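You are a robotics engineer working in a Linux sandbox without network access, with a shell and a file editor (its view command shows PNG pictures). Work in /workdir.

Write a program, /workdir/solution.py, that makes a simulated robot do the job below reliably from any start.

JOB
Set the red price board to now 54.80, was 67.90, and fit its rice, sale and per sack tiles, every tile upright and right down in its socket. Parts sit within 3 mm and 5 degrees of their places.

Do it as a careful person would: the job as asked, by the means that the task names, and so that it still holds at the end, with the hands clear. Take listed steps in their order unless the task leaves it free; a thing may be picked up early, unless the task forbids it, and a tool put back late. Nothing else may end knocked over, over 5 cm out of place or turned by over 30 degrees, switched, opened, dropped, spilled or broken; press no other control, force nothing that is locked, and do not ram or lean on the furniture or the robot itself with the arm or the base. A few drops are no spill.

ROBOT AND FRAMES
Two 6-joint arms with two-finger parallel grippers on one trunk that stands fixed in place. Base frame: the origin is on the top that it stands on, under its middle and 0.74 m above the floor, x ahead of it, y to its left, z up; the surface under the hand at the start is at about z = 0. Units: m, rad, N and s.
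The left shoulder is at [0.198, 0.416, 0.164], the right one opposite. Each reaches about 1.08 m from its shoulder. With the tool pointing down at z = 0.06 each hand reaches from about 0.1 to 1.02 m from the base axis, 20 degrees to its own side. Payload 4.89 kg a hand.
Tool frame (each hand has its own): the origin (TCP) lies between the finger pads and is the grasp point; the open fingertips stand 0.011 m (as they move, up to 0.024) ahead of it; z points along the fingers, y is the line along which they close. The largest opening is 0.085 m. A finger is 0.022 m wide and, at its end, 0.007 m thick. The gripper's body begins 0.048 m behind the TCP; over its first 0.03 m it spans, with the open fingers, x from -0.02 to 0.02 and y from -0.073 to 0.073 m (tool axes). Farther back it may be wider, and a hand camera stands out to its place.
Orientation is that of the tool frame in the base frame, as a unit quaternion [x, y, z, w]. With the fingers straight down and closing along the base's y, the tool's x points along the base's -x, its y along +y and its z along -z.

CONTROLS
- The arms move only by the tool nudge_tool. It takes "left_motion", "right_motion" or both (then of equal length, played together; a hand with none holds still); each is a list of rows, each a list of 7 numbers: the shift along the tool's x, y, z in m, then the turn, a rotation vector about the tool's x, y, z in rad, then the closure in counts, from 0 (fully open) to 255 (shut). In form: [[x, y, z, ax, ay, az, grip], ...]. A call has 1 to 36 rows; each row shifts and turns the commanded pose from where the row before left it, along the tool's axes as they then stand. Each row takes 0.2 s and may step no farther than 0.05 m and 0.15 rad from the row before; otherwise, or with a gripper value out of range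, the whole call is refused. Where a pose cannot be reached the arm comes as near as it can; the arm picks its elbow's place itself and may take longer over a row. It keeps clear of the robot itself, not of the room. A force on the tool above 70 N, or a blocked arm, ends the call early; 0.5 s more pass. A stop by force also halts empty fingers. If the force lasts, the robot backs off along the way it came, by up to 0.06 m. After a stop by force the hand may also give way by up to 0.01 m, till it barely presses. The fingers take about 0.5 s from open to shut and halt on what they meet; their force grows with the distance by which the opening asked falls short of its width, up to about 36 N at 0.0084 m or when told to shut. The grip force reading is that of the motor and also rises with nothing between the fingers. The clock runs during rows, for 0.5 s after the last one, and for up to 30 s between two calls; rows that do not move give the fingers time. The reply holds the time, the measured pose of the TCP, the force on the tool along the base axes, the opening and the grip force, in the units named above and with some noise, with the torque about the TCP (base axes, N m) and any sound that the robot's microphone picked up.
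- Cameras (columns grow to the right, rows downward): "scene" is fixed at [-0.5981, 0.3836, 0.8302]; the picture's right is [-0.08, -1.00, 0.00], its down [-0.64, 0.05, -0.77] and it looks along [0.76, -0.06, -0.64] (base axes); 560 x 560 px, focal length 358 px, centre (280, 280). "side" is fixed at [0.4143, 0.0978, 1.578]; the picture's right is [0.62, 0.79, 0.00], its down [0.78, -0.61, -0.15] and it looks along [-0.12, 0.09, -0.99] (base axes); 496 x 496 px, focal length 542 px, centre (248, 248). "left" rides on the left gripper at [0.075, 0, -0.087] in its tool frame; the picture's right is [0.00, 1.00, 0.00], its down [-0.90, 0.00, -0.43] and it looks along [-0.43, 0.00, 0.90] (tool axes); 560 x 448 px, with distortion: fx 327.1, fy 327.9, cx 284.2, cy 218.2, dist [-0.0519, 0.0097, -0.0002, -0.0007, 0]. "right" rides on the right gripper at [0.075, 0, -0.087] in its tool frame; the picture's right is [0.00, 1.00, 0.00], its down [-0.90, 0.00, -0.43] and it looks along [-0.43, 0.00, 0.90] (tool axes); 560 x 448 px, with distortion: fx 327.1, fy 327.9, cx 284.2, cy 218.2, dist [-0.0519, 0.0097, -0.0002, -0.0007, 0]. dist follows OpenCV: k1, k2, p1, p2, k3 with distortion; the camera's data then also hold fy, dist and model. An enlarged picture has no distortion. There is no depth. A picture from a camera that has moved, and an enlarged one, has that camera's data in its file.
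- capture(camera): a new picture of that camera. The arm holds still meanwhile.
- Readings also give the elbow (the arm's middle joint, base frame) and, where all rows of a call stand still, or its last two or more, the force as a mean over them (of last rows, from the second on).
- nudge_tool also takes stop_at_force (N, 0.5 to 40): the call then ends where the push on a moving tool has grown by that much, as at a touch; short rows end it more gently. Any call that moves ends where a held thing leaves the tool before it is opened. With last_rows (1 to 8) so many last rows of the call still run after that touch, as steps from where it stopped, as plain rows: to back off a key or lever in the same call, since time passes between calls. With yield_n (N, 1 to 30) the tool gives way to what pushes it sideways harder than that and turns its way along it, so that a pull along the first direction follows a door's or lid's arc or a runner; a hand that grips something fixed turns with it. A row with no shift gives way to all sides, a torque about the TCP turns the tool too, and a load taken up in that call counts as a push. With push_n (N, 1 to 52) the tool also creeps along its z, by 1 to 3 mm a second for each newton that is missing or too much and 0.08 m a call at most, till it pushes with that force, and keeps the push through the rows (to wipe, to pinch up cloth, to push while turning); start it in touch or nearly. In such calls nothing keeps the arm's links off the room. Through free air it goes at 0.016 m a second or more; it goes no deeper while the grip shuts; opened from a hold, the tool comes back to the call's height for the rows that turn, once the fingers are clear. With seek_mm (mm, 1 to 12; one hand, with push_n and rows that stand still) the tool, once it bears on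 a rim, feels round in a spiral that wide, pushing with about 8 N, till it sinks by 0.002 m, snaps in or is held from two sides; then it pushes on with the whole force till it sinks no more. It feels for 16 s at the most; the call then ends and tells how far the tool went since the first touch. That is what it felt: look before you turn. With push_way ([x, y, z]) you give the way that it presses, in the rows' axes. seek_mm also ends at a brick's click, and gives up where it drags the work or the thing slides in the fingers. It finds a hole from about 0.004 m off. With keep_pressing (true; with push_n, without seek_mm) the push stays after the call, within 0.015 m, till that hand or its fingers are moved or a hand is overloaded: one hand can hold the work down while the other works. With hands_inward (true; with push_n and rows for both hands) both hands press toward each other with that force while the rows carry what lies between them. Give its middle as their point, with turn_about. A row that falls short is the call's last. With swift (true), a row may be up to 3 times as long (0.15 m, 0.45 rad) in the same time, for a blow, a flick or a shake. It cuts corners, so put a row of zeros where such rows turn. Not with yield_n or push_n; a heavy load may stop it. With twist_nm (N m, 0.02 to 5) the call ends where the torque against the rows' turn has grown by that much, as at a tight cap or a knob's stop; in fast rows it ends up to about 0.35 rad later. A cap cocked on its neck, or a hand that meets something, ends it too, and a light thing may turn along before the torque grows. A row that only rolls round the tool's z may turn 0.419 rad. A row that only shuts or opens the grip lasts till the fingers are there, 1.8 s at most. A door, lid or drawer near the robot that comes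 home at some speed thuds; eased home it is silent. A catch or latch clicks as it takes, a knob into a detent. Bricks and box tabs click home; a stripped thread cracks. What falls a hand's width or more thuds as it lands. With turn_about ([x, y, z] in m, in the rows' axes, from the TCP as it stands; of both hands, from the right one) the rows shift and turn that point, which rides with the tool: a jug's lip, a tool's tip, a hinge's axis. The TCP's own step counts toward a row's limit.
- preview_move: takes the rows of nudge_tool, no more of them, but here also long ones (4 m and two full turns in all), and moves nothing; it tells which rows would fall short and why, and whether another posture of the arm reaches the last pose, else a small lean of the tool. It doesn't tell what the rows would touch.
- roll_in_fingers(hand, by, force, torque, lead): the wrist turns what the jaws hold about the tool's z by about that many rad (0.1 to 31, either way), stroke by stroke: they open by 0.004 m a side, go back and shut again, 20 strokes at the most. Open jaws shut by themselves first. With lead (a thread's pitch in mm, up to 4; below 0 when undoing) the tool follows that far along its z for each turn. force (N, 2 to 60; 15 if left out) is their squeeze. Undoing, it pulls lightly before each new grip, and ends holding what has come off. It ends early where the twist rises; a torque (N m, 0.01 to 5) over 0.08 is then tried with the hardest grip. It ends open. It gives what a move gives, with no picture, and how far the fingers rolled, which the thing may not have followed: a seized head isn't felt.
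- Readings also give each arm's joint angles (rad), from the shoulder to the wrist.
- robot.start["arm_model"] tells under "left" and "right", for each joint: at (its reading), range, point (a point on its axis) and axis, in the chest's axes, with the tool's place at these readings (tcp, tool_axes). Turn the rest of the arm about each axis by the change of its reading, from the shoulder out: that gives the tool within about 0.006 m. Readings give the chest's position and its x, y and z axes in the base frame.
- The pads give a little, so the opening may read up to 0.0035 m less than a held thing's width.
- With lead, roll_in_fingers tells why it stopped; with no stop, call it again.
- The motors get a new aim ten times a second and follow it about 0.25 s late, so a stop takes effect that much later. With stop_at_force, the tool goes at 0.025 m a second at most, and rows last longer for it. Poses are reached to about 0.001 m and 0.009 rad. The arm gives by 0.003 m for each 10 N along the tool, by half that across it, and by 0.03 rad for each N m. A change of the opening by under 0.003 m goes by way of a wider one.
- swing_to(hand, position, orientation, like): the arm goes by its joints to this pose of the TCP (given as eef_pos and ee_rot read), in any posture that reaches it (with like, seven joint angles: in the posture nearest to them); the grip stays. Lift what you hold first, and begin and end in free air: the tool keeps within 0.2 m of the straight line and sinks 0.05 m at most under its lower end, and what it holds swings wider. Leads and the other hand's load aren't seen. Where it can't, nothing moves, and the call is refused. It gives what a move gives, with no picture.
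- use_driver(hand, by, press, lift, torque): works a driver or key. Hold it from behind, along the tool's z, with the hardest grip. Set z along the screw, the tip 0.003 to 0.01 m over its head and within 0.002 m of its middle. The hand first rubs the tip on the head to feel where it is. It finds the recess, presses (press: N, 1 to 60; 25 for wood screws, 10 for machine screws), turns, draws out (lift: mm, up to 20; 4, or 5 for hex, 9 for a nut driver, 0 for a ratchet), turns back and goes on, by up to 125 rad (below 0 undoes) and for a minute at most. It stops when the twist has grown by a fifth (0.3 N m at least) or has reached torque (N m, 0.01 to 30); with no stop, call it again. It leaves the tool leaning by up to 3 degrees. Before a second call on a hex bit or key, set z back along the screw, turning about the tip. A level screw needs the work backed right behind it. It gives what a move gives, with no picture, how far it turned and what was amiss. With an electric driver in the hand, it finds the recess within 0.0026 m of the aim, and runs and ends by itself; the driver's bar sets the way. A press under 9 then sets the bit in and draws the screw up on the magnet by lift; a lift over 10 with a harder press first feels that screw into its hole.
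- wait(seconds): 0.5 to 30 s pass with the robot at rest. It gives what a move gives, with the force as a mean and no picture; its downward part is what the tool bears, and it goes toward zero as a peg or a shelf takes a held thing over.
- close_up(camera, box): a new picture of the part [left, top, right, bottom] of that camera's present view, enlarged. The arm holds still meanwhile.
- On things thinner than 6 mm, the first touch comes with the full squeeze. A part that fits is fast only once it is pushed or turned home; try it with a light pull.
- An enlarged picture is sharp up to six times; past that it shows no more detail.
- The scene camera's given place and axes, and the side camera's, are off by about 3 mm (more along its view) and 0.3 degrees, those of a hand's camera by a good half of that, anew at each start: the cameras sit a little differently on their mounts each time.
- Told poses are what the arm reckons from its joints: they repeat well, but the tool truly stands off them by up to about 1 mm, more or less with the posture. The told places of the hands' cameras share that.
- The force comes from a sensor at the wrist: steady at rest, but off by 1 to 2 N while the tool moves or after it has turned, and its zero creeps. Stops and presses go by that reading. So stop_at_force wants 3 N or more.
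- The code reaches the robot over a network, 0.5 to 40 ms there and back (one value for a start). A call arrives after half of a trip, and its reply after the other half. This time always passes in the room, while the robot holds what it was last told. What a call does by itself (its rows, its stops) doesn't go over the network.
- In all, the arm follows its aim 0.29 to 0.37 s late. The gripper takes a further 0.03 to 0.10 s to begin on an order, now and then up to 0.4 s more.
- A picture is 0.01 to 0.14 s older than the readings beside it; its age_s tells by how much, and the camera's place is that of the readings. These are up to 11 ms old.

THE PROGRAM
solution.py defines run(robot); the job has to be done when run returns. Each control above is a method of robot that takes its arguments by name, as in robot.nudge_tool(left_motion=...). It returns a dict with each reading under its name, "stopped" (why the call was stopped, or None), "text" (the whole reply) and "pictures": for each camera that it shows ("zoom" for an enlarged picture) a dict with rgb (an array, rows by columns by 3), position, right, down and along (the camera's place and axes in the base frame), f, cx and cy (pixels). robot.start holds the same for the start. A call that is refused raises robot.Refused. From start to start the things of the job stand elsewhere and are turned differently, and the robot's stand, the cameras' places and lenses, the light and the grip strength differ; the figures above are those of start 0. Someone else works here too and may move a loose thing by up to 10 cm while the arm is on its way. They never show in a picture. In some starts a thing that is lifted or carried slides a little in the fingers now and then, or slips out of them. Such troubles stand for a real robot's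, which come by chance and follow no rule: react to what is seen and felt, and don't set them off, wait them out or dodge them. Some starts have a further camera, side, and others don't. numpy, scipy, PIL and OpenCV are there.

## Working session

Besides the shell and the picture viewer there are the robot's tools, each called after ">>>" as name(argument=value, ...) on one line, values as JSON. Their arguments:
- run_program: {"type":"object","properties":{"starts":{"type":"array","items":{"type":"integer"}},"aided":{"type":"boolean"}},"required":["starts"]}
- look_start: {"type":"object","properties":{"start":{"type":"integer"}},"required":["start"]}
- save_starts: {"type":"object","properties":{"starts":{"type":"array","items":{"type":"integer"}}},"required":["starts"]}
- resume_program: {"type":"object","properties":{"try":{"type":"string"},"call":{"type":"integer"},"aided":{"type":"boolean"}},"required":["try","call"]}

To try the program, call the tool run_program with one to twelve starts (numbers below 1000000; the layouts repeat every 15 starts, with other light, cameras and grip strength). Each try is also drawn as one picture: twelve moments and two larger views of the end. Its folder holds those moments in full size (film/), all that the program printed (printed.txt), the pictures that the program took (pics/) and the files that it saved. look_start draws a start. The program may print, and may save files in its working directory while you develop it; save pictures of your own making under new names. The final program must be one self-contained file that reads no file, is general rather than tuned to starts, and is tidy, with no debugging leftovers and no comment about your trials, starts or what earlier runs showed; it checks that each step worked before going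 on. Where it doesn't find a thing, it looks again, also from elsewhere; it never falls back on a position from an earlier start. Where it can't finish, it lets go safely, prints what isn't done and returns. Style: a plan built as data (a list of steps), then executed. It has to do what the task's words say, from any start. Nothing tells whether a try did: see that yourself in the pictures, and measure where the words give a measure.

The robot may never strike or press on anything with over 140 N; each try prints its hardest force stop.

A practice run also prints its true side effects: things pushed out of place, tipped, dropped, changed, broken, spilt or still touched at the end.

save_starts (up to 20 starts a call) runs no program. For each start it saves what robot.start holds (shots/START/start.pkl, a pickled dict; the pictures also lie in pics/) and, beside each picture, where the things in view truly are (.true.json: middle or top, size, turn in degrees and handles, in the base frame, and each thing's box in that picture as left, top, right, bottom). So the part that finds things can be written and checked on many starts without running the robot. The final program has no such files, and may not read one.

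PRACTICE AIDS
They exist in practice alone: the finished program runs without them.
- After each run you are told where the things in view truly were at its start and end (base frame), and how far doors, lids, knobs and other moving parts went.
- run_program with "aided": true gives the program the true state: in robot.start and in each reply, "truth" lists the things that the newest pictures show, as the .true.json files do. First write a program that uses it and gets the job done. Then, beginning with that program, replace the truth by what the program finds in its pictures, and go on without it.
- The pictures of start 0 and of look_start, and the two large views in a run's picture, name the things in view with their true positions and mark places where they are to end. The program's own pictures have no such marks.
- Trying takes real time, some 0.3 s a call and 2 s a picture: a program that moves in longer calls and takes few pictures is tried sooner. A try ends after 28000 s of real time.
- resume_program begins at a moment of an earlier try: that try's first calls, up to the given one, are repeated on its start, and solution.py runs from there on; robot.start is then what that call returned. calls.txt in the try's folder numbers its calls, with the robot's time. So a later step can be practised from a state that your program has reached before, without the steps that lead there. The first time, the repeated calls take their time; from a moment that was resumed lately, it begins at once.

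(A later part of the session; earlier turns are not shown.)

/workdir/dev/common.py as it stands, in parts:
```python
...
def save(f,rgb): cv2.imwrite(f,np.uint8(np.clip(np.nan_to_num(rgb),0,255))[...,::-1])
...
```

>>> run_program(starts=[158,159,160,4215,73501,250007,611118,808084,999992,333343])

```text
start 158: the program ran to its end; ended at 557 s after 328 calls; force stops 0; side effects: none; picture: runs/033_start158/film.png
truly, at the start (base frame, m): large five tile middle [0.376, 0.678, 0.009], turned -85.0 degrees; large four tile middle [0.372, 0.605, 0.009], turned 92.0 degrees; large eight tile middle [0.039, 0.633, 0.009], turned 28.0 degrees; large zero tile middle [0.389, 0.813, 0.009], turned 76.0 degrees; small six tile middle [0.315, 0.118, 0.009], turned -108.0 degrees; small seven tile middle [0.089, 0.314, 0.009], turned -129.0 degrees; small nine tile middle [0.085, 0.159, 0.009], turned 179.0 degrees; small zero tile middle [0.245, 0.12, 0.009], turned 110.0 degrees; rice name tile middle [0.461, 0.672, 0.008], turned -78.0 degrees; per sack tile middle [0.387, 0.065, 0.008], turned -30.0 degrees; round sale tile middle [0.454, 0.2, 0.008], turned 121.0 degrees; long tongue middle [0.37, -0.045, 0.006], turned -90.0 degrees; small two tile middle [0.275, 0.055, 0.009], turned -65.0 degrees; short tongue middle [0.365, -0.13, 0.006], turned -90.0 degrees; large three tile middle [0.21, 0.78, 0.009], turned -100.0 degrees; clamp knob middle [0.22, -0.09, 0.014], turned -90.0 degrees
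truly, at the end (base frame, m): large five tile middle [0.289, 0.47, 0.061], turned -90.0 degrees; large four tile middle [0.289, 0.414, 0.061], turned -90.0 degrees; large eight tile middle [0.289, 0.348, 0.061], turned -90.0 degrees; large zero tile middle [0.289, 0.292, 0.061], turned -90.0 degrees; small six tile middle [0.221, 0.476, 0.036], turned -90.0 degrees; small seven tile middle [0.221, 0.432, 0.036], turned -90.0 degrees; small nine tile middle [0.221, 0.378, 0.036], turned -90.0 degrees; small zero tile middle [0.221, 0.334, 0.036], turned -90.0 degrees; rice name tile middle [0.358, 0.455, 0.085], turned -90.0 degrees; per sack tile middle [0.221, 0.289, 0.035], turned -90.0 degrees; round sale tile middle [0.358, 0.305, 0.085], turned -90.0 degrees; large three tile middle [0.21, 0.78, 0.009], turned -100.0 degrees; large six tile middle [0.21, 0.695, 0.009], turned -102.0 degrees
Trying to fit the large '4' tile: the large '4' tile slipped out of the fingers
The board reads now 54.80, was 67.90, and all its tiles are in.

start 159: the program ran to its end; ended at 507 s after 300 calls; force stops 0; side effects: none; picture: runs/033_start159/film.png
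truly, at the start (base frame, m): large five tile middle [0.332, 0.775, 0.009], turned 133.0 degrees; large four tile middle [0.243, 0.699, 0.009], turned -26.0 degrees; large eight tile middle [0.119, 0.656, 0.009], turned 57.0 degrees; large zero tile middle [0.421, 0.854, 0.009], turned 43.0 degrees; small six tile middle [0.208, 0.245, 0.009], turned -140.0 degrees; small seven tile middle [0.19, 0.313, 0.009], turned 14.0 degrees; small nine tile middle [0.1, 0.174, 0.009], turned -18.0 degrees; small zero tile middle [0.114, 0.274, 0.009], turned 51.0 degrees; rice name tile middle [0.476, 0.684, 0.008], turned -138.0 degrees; per sack tile middle [0.412, 0.274, 0.008], turned -109.0 degrees; round sale tile middle [0.497, 0.339, 0.008], turned -173.0 degrees; large three tile middle [0.21, 0.88, 0.009], turned -100.0 degrees; large six tile middle [0.21, 0.795, 0.009], turned -102.0 degrees; long tongue middle [0.37, 0.055, 0.006], turned -90.0 degrees; short tongue middle [0.365, -0.03, 0.006], turned -90.0 degrees; clamp knob middle [0.22, 0.01, 0.014], turned -90.0 degrees
truly, at the end (base frame, m): large five tile middle [0.289, 0.57, 0.061], turned -90.0 degrees; large four tile middle [0.289, 0.514, 0.061], turned -90.0 degrees; large eight tile middle [0.289, 0.448, 0.061], turned -90.0 degrees; large zero tile middle [0.289, 0.392, 0.061], turned -90.0 degrees; small six tile middle [0.221, 0.576, 0.036], turned -90.0 degrees; small seven tile middle [0.221, 0.532, 0.036], turned -90.0 degrees; small nine tile middle [0.221, 0.478, 0.036], turned -90.0 degrees; small zero tile middle [0.221, 0.434, 0.036], turned -90.0 degrees; rice name tile middle [0.358, 0.555, 0.085], turned -90.0 degrees; per sack tile middle [0.221, 0.389, 0.035], turned -90.0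 degrees; round sale tile middle [0.358, 0.405, 0.085], turned -90.0 degrees; large six tile middle [0.21, 0.795, 0.009], turned -102.0 degrees; large three tile middle [0.21, 0.88, 0.009], turned -100.0 degrees; price board middle [0.292, 0.5, 0.047], turned -90.0 degrees
The board reads now 54.80, was 67.90, and all its tiles are in.

start 160: the program ran to its end; ended at 463 s after 285 calls; force stops 0; side effects: none; picture: runs/033_start160/film.png
truly, at the start (base frame, m): large five tile middle [0.326, 0.7, 0.009], turned 106.0 degrees; large four tile middle [0.334, 0.636, 0.009], turned -90.0 degrees; large eight tile middle [0.253, 0.595, 0.009], turned -124.0 degrees; large zero tile middle [0.33, 0.78, 0.009], turned -93.0 degrees; small six tile middle [0.29, 0.141, 0.009], turned -113.0 degrees; small seven tile middle [0.133, 0.272, 0.009], turned -59.0 degrees; small nine tile middle [0.139, 0.048, 0.009], turned -147.0 degrees; small zero tile middle [0.146, 0.131, 0.009], turned 47.0 degrees; rice name tile middle [0.476, 0.727, 0.008], turned 122.0 degrees; per sack tile middle [0.459, 0.214, 0.008], turned -101.0 degrees; round sale tile middle [0.36, 0.191, 0.008], turned -56.0 degrees; long tongue middle [0.37, -0.045, 0.006], turned -90.0 degrees; small two tile middle [0.275, 0.055, 0.009], turned -65.0 degrees; small one tile middle [0.275, 0.2, 0.009], turned -98.0 degrees; short tongue middle [0.365, -0.13, 0.006], turned -90.0 degrees; large three tile middle [0.21, 0.78, 0.009], turned -100.0 degrees
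truly, at the end (base frame, m): large five tile middle [0.289, 0.47, 0.061], turned -90.0 degrees; large four tile middle [0.289, 0.414, 0.061], turned -90.0 degrees; large eight tile middle [0.289, 0.348, 0.061], turned -90.0 degrees; large zero tile middle [0.289, 0.292, 0.061], turned -90.0 degrees; small six tile middle [0.221, 0.476, 0.036], turned -90.0 degrees; small seven tile middle [0.221, 0.432, 0.036], turned -90.0 degrees; small nine tile middle [0.221, 0.378, 0.036], turned -90.0 degrees; small zero tile middle [0.221, 0.334, 0.036], turned -90.0 degrees; rice name tile middle [0.358, 0.455, 0.085], turned -90.0 degrees; per sack tile middle [0.221, 0.289, 0.035], turned -90.0 degrees; round sale tile middle [0.358, 0.305, 0.085], turned -90.0 degrees; large three tile middle [0.21, 0.78, 0.009], turned -100.0 degrees; large six tile middle [0.21, 0.695, 0.009], turned -102.0 degrees
Trying to fit the small '0' tile: the fingers didn't close on the small '0' tile
The board reads now 54.80, was 67.90, and all its tiles are in.

start 4215: the program ran to its end; ended at 487 s after 285 calls; force stops 0; side effects: none; picture: runs/033_start4215/film.png
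truly, at the start (base frame, m): large five tile middle [0.397, 0.712, 0.009], turned -98.0 degrees; large four tile middle [0.4, 0.615, 0.009], turned 9.0 degrees; large eight tile middle [0.297, 0.664, 0.009], turned 44.0 degrees; large zero tile middle [0.338, 0.798, 0.009], turned 150.0 degrees; small six tile middle [0.352, 0.185, 0.009], turned -113.0 degrees; small seven tile middle [-0.018, 0.258, 0.009], turned 171.0 degrees; small nine tile middle [0.146, 0.009, 0.009], turned 31.0 degrees; small zero tile middle [0.117, 0.272, 0.009], turned -42.0 degrees; rice name tile middle [0.511, 0.589, 0.008], turned 65.0 degrees; per sack tile middle [0.453, 0.086, 0.008], turned 172.0 degrees; round sale tile middle [0.471, 0.213, 0.008], turned 65.0 degrees; large three tile middle [0.21, 0.78, 0.009], turned -100.0 degrees; long tongue middle [0.37, -0.045, 0.006], turned -90.0 degrees; large six tile middle [0.21, 0.695, 0.009], turned -102.0 degrees; small two tile middle [0.275, 0.055, 0.009], turned -65.0 degrees; short tongue middle [0.365, -0.13, 0.006], turned -90.0 degrees
truly, at the end (base frame, m): large five tile middle [0.289, 0.47, 0.061], turned -90.0 degrees; large four tile middle [0.289, 0.414, 0.061], turned -90.0 degrees; large eight tile middle [0.289, 0.348, 0.061], turned -90.0 degrees; large zero tile middle [0.289, 0.292, 0.061], turned -90.0 degrees; small six tile middle [0.221, 0.476, 0.036], turned -90.0 degrees; small seven tile middle [0.221, 0.432, 0.036], turned -90.0 degrees; small nine tile middle [0.221, 0.378, 0.036], turned -90.0 degrees; small zero tile middle [0.221, 0.334, 0.036], turned -90.0 degrees; rice name tile middle [0.358, 0.455, 0.085], turned -90.0 degrees; per sack tile middle [0.221, 0.289, 0.035], turned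 -90.0 degrees; round sale tile middle [0.358, 0.305, 0.085], turned -90.0 degrees; large three tile middle [0.21, 0.78, 0.009], turned -100.0 degrees; large six tile middle [0.21, 0.695, 0.009], turned -102.0 degrees
The board reads now 54.80, was 67.90, and all its tiles are in.

start 73501: the program ran to its end; ended at 494 s after 299 calls; force stops 0; side effects: none; picture: runs/033_start73501/film.png
truly, at the start (base frame, m): large five tile middle [0.425, 0.63, 0.009], turned -64.0 degrees; large four tile middle [0.33, 0.632, 0.009], turned -62.0 degrees; large eight tile middle [0.229, 0.6, 0.009], turned 141.0 degrees; large zero tile middle [0.311, 0.795, 0.009], turned 177.0 degrees; small six tile middle [0.232, 0.144, 0.009], turned -81.0 degrees; small seven tile middle [0.14, 0.295, 0.009], turned -50.0 degrees; small nine tile middle [0.1, 0.145, 0.009], turned -145.0 degrees; small zero tile middle [0.049, 0.239, 0.009], turned 143.0 degrees; rice name tile middle [0.525, 0.732, 0.008], turned -70.0 degrees; per sack tile middle [0.354, 0.152, 0.008], turned -44.0 degrees; round sale tile middle [0.434, 0.178, 0.008], turned -180.0 degrees; small two tile middle [0.275, 0.055, 0.009], turned -65.0 degrees; long tongue middle [0.37, -0.045, 0.006], turned -90.0 degrees; large three tile middle [0.21, 0.78, 0.009], turned -100.0 degrees; small one tile middle [0.275, 0.2, 0.009], turned -98.0 degrees; short tongue middle [0.365, -0.13, 0.006], turned -90.0 degrees
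truly, at the end (base frame, m): large five tile middle [0.289, 0.47, 0.061], turned -90.0 degrees; large four tile middle [0.289, 0.414, 0.061], turned -90.0 degrees; large eight tile middle [0.289, 0.348, 0.061], turned -90.0 degrees; large zero tile middle [0.289, 0.292, 0.061], turned -90.0 degrees; small six tile middle [0.221, 0.476, 0.036], turned -90.0 degrees; small seven tile middle [0.221, 0.432, 0.036], turned -90.0 degrees; small nine tile middle [0.221, 0.378, 0.036], turned -90.0 degrees; small zero tile middle [0.221, 0.334, 0.036], turned -90.0 degrees; rice name tile middle [0.358, 0.455, 0.085], turned -90.0 degrees; per sack tile middle [0.221, 0.289, 0.035], turned -90.0 degrees; round sale tile middle [0.358, 0.305, 0.085], turned -90.0 degrees; large three tile middle [0.21, 0.78, 0.009], turned -100.0 degrees; large six tile middle [0.21, 0.695, 0.009], turned -102.0 degrees
Trying to fit the small '9' tile: the small '9' tile is no longer where it was
The board reads now 54.80, was 67.90, and all its tiles are in.

start 250007: the program ran to its end; ended at 496 s after 295 calls; force stops 0; side effects: none; picture: runs/033_start250007/film.png
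truly, at the start (base frame, m): large five tile middle [0.313, 0.8, 0.009], turned -72.0 degrees; large four tile middle [0.3, 0.701, 0.009], turned -124.0 degrees; large eight tile middle [0.122, 0.687, 0.009], turned 6.0 degrees; large zero tile middle [0.328, 0.91, 0.009], turned 71.0 degrees; small six tile middle [0.262, 0.209, 0.009], turned -85.0 degrees; small seven tile middle [0.104, 0.264, 0.009], turned 161.0 degrees; small nine tile middle [0.202, 0.193, 0.009], turned -109.0 degrees; small zero tile middle [0.159, 0.311, 0.009], turned -17.0 degrees; rice name tile middle [0.443, 0.762, 0.008], turned 139.0 degrees; per sack tile middle [0.335, 0.248, 0.008], turned 131.0 degrees; round sale tile middle [0.434, 0.299, 0.008], turned -156.0 degrees; long tongue middle [0.37, 0.055, 0.006], turned -90.0 degrees; short tongue middle [0.365, -0.03, 0.006], turned -90.0 degrees; large three tile middle [0.21, 0.88, 0.009], turned -100.0 degrees; small two tile middle [0.275, 0.155, 0.009], turned -65.0 degrees; clamp knob middle [0.22, 0.01, 0.014], turned -90.0 degrees
truly, at the end (base frame, m): large five tile middle [0.289, 0.57, 0.061], turned -90.0 degrees; large four tile middle [0.289, 0.514, 0.061], turned -90.0 degrees; large eight tile middle [0.289, 0.448, 0.061], turned -90.0 degrees; large zero tile middle [0.289, 0.392, 0.061], turned -90.0 degrees; small six tile middle [0.221, 0.576, 0.036], turned -90.0 degrees; small seven tile middle [0.221, 0.532, 0.036], turned -90.0 degrees; small nine tile middle [0.221, 0.478, 0.036], turned -90.0 degrees; small zero tile middle [0.221, 0.434, 0.036], turned -90.0 degrees; rice name tile middle [0.358, 0.555, 0.085], turned -90.0 degrees; per sack tile middle [0.221, 0.389, 0.035], turned -90.0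 degrees; round sale tile middle [0.358, 0.405, 0.085], turned -90.0 degrees; large six tile middle [0.21, 0.795, 0.009], turned -102.0 degrees; large three tile middle [0.21, 0.88, 0.009], turned -100.0 degrees; price board middle [0.292, 0.5, 0.047], turned -90.0 degrees
Trying to fit the large '5' tile: the large '5' tile slipped out of the fingers
The board reads now 54.80, was 67.90, and all its tiles are in.

start 611118: the program ran to its end; ended at 427 s after 255 calls; force stops 0; side effects: none; picture: runs/033_start611118/film.png
truly, at the start (base frame, m): large five tile middle [0.343, 0.825, 0.009], turned -66.0 degrees; large four tile middle [0.347, 0.73, 0.009], turned -109.0 degrees; large eight tile middle [0.178, 0.726, 0.009], turned -1.0 degrees; large zero tile middle [0.355, 0.911, 0.009], turned 28.0 degrees; small six tile middle [0.37, 0.3, 0.009], turned -165.0 degrees; small seven tile middle [0.111, 0.294, 0.009], turned 144.0 degrees; small nine tile middle [0.183, 0.125, 0.009], turned -178.0 degrees; small zero tile middle [0.258, 0.219, 0.009], turned -137.0 degrees; rice name tile middle [0.508, 0.827, 0.008], turned -175.0 degrees; per sack tile middle [0.458, 0.266, 0.008], turned -6.0 degrees; round sale tile middle [0.452, 0.376, 0.008], turned 116.0 degrees; large three tile middle [0.21, 0.88, 0.009], turned -100.0 degrees; large six tile middle [0.21, 0.795, 0.009], turned -102.0 degrees; long tongue middle [0.37, 0.055, 0.006], turned -90.0 degrees; short tongue middle [0.365, -0.03, 0.006], turned -90.0 degrees; clamp knob middle [0.22, 0.01, 0.014], turned -90.0 degrees
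truly, at the end (base frame, m): large five tile middle [0.289, 0.57, 0.061], turned -90.0 degrees; large four tile middle [0.289, 0.514, 0.061], turned -90.0 degrees; large eight tile middle [0.289, 0.448, 0.061], turned -90.0 degrees; large zero tile middle [0.289, 0.392, 0.061], turned -90.0 degrees; small six tile middle [0.221, 0.576, 0.036], turned -90.0 degrees; small seven tile middle [0.221, 0.532, 0.036], turned -90.0 degrees; small nine tile middle [0.221, 0.478, 0.036], turned -90.0 degrees; small zero tile middle [0.221, 0.434, 0.036], turned -90.0 degrees; rice name tile middle [0.358, 0.555, 0.085], turned -90.0 degrees; per sack tile middle [0.221, 0.389, 0.035], turned -90.0 degrees; round sale tile middle [0.358, 0.405, 0.085], turned -90.0 degrees; large six tile middle [0.21, 0.795, 0.009], turned -102.0 degrees; price board middle [0.292, 0.5, 0.047], turned -90.0 degrees; slipper sign middle [0.22, -0.435, 0.018], turned -84.0 degrees
The board reads now 54.80, was 67.90, and all its tiles are in.

start 808084: the program ran to its end; ended at 467 s after 287 calls; force stops 0; side effects: none; picture: runs/033_start808084/film.png
truly, at the start (base frame, m): large five tile middle [0.321, 0.78, 0.009], turned -55.0 degrees; large four tile middle [0.283, 0.7, 0.009], turned -175.0 degrees; large eight tile middle [0.136, 0.642, 0.009], turned -92.0 degrees; large zero tile middle [0.426, 0.757, 0.009], turned -92.0 degrees; small six tile middle [0.261, 0.236, 0.009], turned -69.0 degrees; small seven tile middle [0.078, 0.288, 0.009], turned 76.0 degrees; small nine tile middle [0.15, 0.111, 0.009], turned -40.0 degrees; small zero tile middle [0.156, 0.307, 0.009], turned -42.0 degrees; rice name tile middle [0.496, 0.681,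 0.008], turned 177.0 degrees; per sack tile middle [0.499, 0.312, 0.008], turned -122.0 degrees; round sale tile middle [0.38, 0.299, 0.008], turned -45.0 degrees; large three tile middle [0.21, 0.88, 0.009], turned -100.0 degrees; long tongue middle [0.37, 0.055, 0.006], turned -90.0 degrees; short tongue middle [0.365, -0.03, 0.006], turned -90.0 degrees; large six tile middle [0.21, 0.795, 0.009], turned -102.0 degrees; stand post middle [0.455, -0.211, 0.009], turned -180.0 degrees
truly, at the end (base frame, m): large five tile middle [0.289, 0.57, 0.061], turned -90.0 degrees; large four tile middle [0.289, 0.514, 0.061], turned -90.0 degrees; large eight tile middle [0.289, 0.448, 0.061], turned -90.0 degrees; large zero tile middle [0.289, 0.392, 0.061], turned -90.0 degrees; small six tile middle [0.221, 0.576, 0.036], turned -90.0 degrees; small seven tile middle [0.221, 0.532, 0.036], turned -90.0 degrees; small nine tile middle [0.221, 0.478, 0.036], turned -90.0 degrees; small zero tile middle [0.221, 0.434, 0.036], turned -90.0 degrees; rice name tile middle [0.358, 0.555, 0.085], turned -90.0 degrees; per sack tile middle [0.221, 0.389, 0.035], turned -90.0 degrees; round sale tile middle [0.358, 0.405, 0.085], turned -90.0 degrees; large six tile middle [0.21, 0.795, 0.009], turned -102.0 degrees; large three tile middle [0.21, 0.88, 0.009], turned -100.0 degrees; price board middle [0.292, 0.5, 0.047], turned -90.0 degrees; slipper sign middle [0.22, -0.435, 0.018], turned -84.0 degrees
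Trying to fit the small '0' tile: the fingers didn't close on the small '0' tile
The board reads now 54.80, was 67.90, and all its tiles are in.

start 999992: the program ran to its end; ended at 451 s after 273 calls; force stops 0; side effects: none; picture: runs/033_start999992/film.png
truly, at the start (base frame, m): large five tile middle [0.313, 0.8, 0.009], turned -72.0 degrees; large four tile middle [0.3, 0.701, 0.009], turned -124.0 degrees; large eight tile middle [0.122, 0.687, 0.009], turned 6.0 degrees; large zero tile middle [0.328, 0.91, 0.009], turned 71.0 degrees; small six tile middle [0.262, 0.209, 0.009], turned -85.0 degrees; small seven tile middle [0.104, 0.264, 0.009], turned 161.0 degrees; small nine tile middle [0.202, 0.193, 0.009], turned -109.0 degrees; small zero tile middle [0.159, 0.311, 0.009], turned -17.0 degrees; rice name tile middle [0.443, 0.762, 0.008], turned 139.0 degrees; per sack tile middle [0.335, 0.248, 0.008], turned 131.0 degrees; round sale tile middle [0.434, 0.299, 0.008], turned -156.0 degrees; large three tile middle [0.21, 0.88, 0.009], turned -100.0 degrees; large six tile middle [0.21, 0.795, 0.009], turned -102.0 degrees; long tongue middle [0.37, 0.055, 0.006], turned -90.0 degrees; short tongue middle [0.365, -0.03, 0.006], turned -90.0 degrees; small two tile middle [0.275, 0.155, 0.009], turned -65.0 degrees
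truly, at the end (base frame, m): large five tile middle [0.289, 0.57, 0.061], turned -90.0 degrees; large four tile middle [0.289, 0.514, 0.061], turned -90.0 degrees; large eight tile middle [0.289, 0.448, 0.061], turned -90.0 degrees; large zero tile middle [0.289, 0.392, 0.061], turned -90.0 degrees; small six tile middle [0.221, 0.576, 0.036], turned -90.0 degrees; small seven tile middle [0.221, 0.532, 0.036], turned -90.0 degrees; small nine tile middle [0.221, 0.478, 0.036], turned -90.0 degrees; small zero tile middle [0.221, 0.434, 0.036], turned -90.0 degrees; rice name tile middle [0.358, 0.555, 0.085], turned -90.0 degrees; per sack tile middle [0.221, 0.389, 0.035], turned -90.0 degrees; round sale tile middle [0.358, 0.405, 0.085], turned -90.0 degrees; large six tile middle [0.21, 0.795, 0.009], turned -102.0 degrees; large three tile middle [0.21, 0.88, 0.009], turned -100.0 degrees; price board middle [0.292, 0.5, 0.047], turned -90.0 degrees; slipper sign middle [0.22, -0.435, 0.018], turned -84.0 degrees
The board reads now 54.80, was 67.90, and all its tiles are in.

start 333343: the program ran to its end; ended at 469 s after 270 calls; force stops 0; side effects: none; picture: runs/033_start333343/film.png
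truly, at the start (base frame, m): large five tile middle [0.366, 0.729, 0.009], turned -149.0 degrees; large four tile middle [0.342, 0.605, 0.009], turned 72.0 degrees; large eight tile middle [0.173, 0.611, 0.009], turned -41.0 degrees; large zero tile middle [0.386, 0.812, 0.009], turned -126.0 degrees; small six tile middle [0.347, 0.177, 0.009], turned -98.0 degrees; small seven tile middle [0.123, 0.263, 0.009], turned -122.0 degrees; small nine tile middle [0.016, 0.095, 0.009], turned 163.0 degrees; small zero tile middle [0.202, 0.196, 0.009], turned 136.0 degrees; rice name tile middle [0.498, 0.692, 0.008], turned 140.0 degrees; per sack tile middle [0.444, 0.068, 0.008], turned 71.0 degrees; round sale tile middle [0.417, 0.196, 0.008], turned 119.0 degrees; large three tile middle [0.21, 0.78, 0.009], turned -100.0 degrees; long tongue middle [0.37, -0.045, 0.006], turned -90.0 degrees; small two tile middle [0.275, 0.055, 0.009], turned -65.0 degrees; small one tile middle [0.275, 0.2, 0.009], turned -98.0 degrees; large six tile middle [0.21, 0.695, 0.009], turned -102.0 degrees
truly, at the end (base frame, m): large five tile middle [0.289, 0.47, 0.061], turned -90.0 degrees; large four tile middle [0.289, 0.414, 0.061], turned -90.0 degrees; large eight tile middle [0.289, 0.348, 0.061], turned -90.0 degrees; large zero tile middle [0.288, 0.292, 0.061], turned -90.0 degrees; small six tile middle [0.221, 0.476, 0.036], turned -90.0 degrees; small seven tile middle [0.221, 0.432, 0.036], turned -90.0 degrees; small nine tile middle [0.221, 0.378, 0.036], turned -90.0 degrees; small zero tile middle [0.221, 0.334, 0.036], turned -90.0 degrees; rice name tile middle [0.358, 0.455, 0.085], turned -90.0 degrees; per sack tile middle [0.221, 0.289, 0.035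], turned -90.0 degrees; round sale tile middle [0.358, 0.305, 0.085], turned -90.0 degrees; large three tile middle [0.21, 0.78, 0.009], turned -100.0 degrees; large six tile middle [0.21, 0.695, 0.009], turned -102.0 degrees
The board reads now 54.80, was 67.90, and all its tiles are in.
```

```bash
cd /workdir && md5sum solution.py && wc -l solution.py && ls runs | tail -15 && ls runs/033_start333343 && grep -nE "open\(|DEBUG|pickle|imwrite|truth" solution.py | head
```

```text
132b6801b7909f23b3bea84014be35ed  solution.py
1813 solution.py
032_start153
032_start154
032_start155
032_start156
032_start157
033_start158
033_start159
033_start160
033_start250007
033_start333343
033_start4215
033_start611118
033_start73501
033_start808084
033_start999992
calls.txt
film
film.png
pics
printed.txt
solution.py
```

View /workdir/runs/033_start333343/film.png

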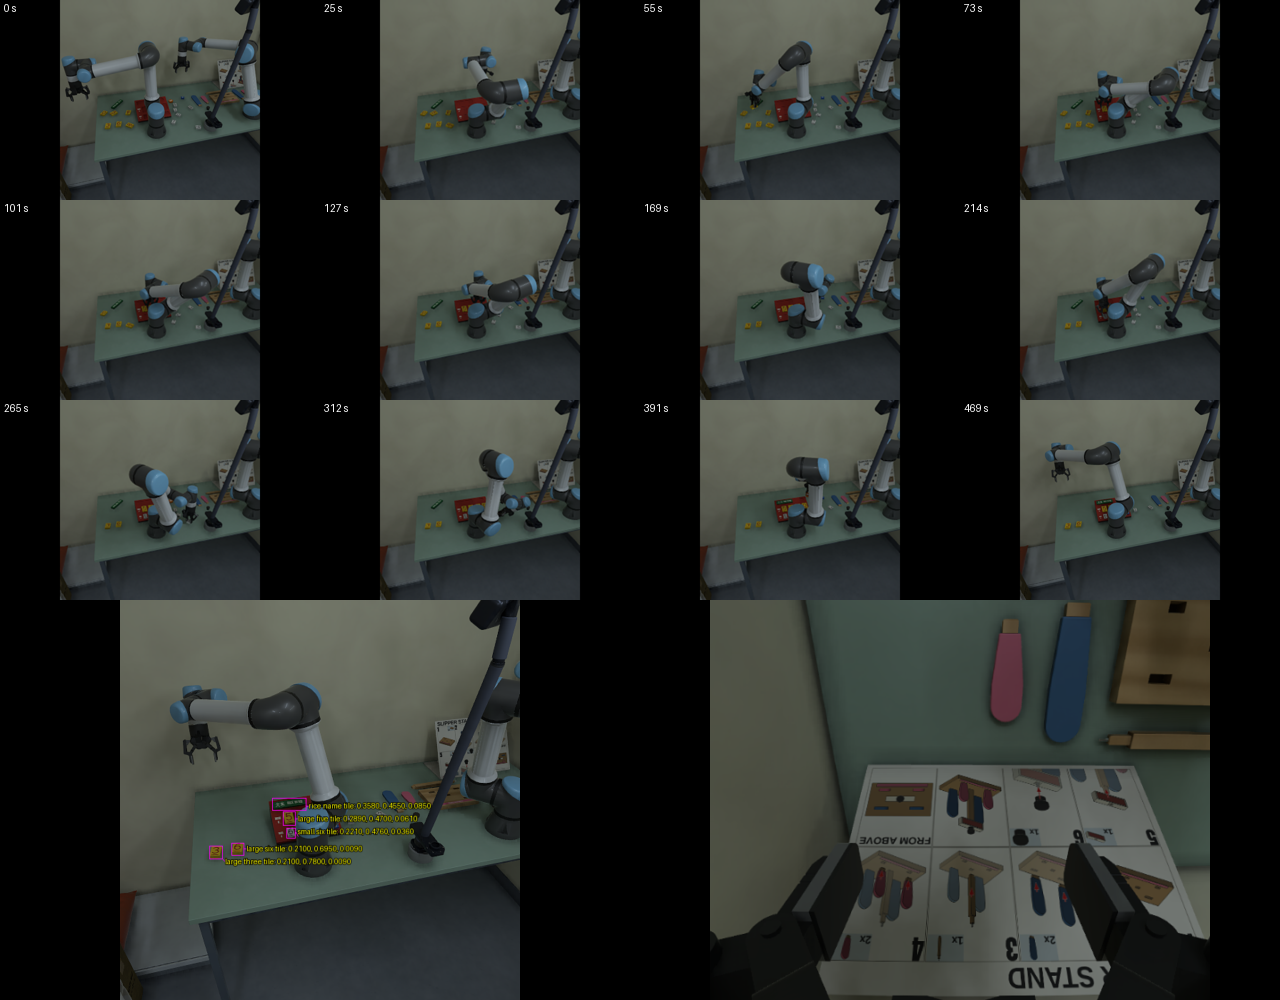

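```bash
cd /workdir && md5sum runs/033_*/solution.py | awk '{print $1}' | sort | uniq -c; ls runs/033_start333343/pics | grep png | tail -8; for d in runs/033_*; do echo "== $d"; cat $d/printed.txt | tail -6; done
```

```text
     10 132b6801b7909f23b3bea84014be35ed
274_zoom.png
278_zoom.png
286_zoom.png
296_zoom.png
299_zoom.png
302_zoom.png
305_zoom.png
309_zoom.png
== runs/033_start158
Trying to fit the large '4' tile: the large '4' tile slipped out of the fingers
The board reads now 54.80, was 67.90, and all its tiles are in.
== runs/033_start159
The board reads now 54.80, was 67.90, and all its tiles are in.
== runs/033_start160
Trying to fit the small '0' tile: the fingers didn't close on the small '0' tile
The board reads now 54.80, was 67.90, and all its tiles are in.
== runs/033_start250007
Trying to fit the large '5' tile: the large '5' tile slipped out of the fingers
The board reads now 54.80, was 67.90, and all its tiles are in.
== runs/033_start333343
The board reads now 54.80, was 67.90, and all its tiles are in.
== runs/033_start4215
The board reads now 54.80, was 67.90, and all its tiles are in.
== runs/033_start611118
The board reads now 54.80, was 67.90, and all its tiles are in.
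== runs/033_start73501
Trying to fit the small '9' tile: the small '9' tile is no longer where it was
The board reads now 54.80, was 67.90, and all its tiles are in.
== runs/033_start808084
Trying to fit the small '0' tile: the fingers didn't close on the small '0' tile
The board reads now 54.80, was 67.90, and all its tiles are in.
== runs/033_start999992
The board reads now 54.80, was 67.90, and all its tiles are in.
```

```bash
cd /workdir && python3 -c "
from PIL import Image
import glob
fs=sorted(glob.glob('runs/033_start333343/pics/*.png'))[-4:]
ims=[Image.open(f).convert('RGB') for f in fs]
ims=[i.resize((600,int(600*i.height/i.width))) for i in ims]
h=max(i.height for i in ims)
o=Image.new('RGB',(1200,2*h))
for k,i in enumerate(ims): o.paste(i,((k%2)*600,(k//2)*h))
o.save('/tmp/end_views.png')
"
```

```text
(no output)
```

View /tmp/end_views.png

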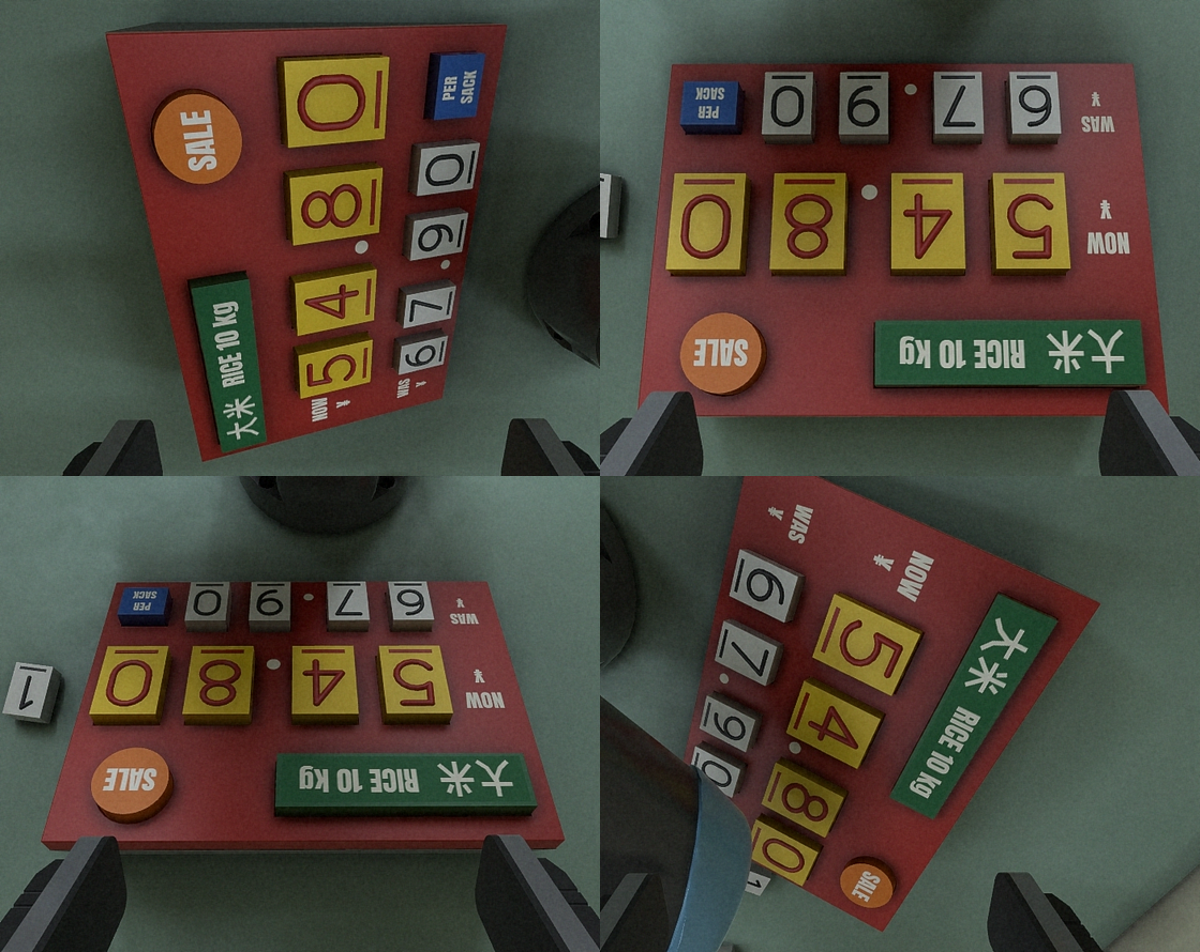

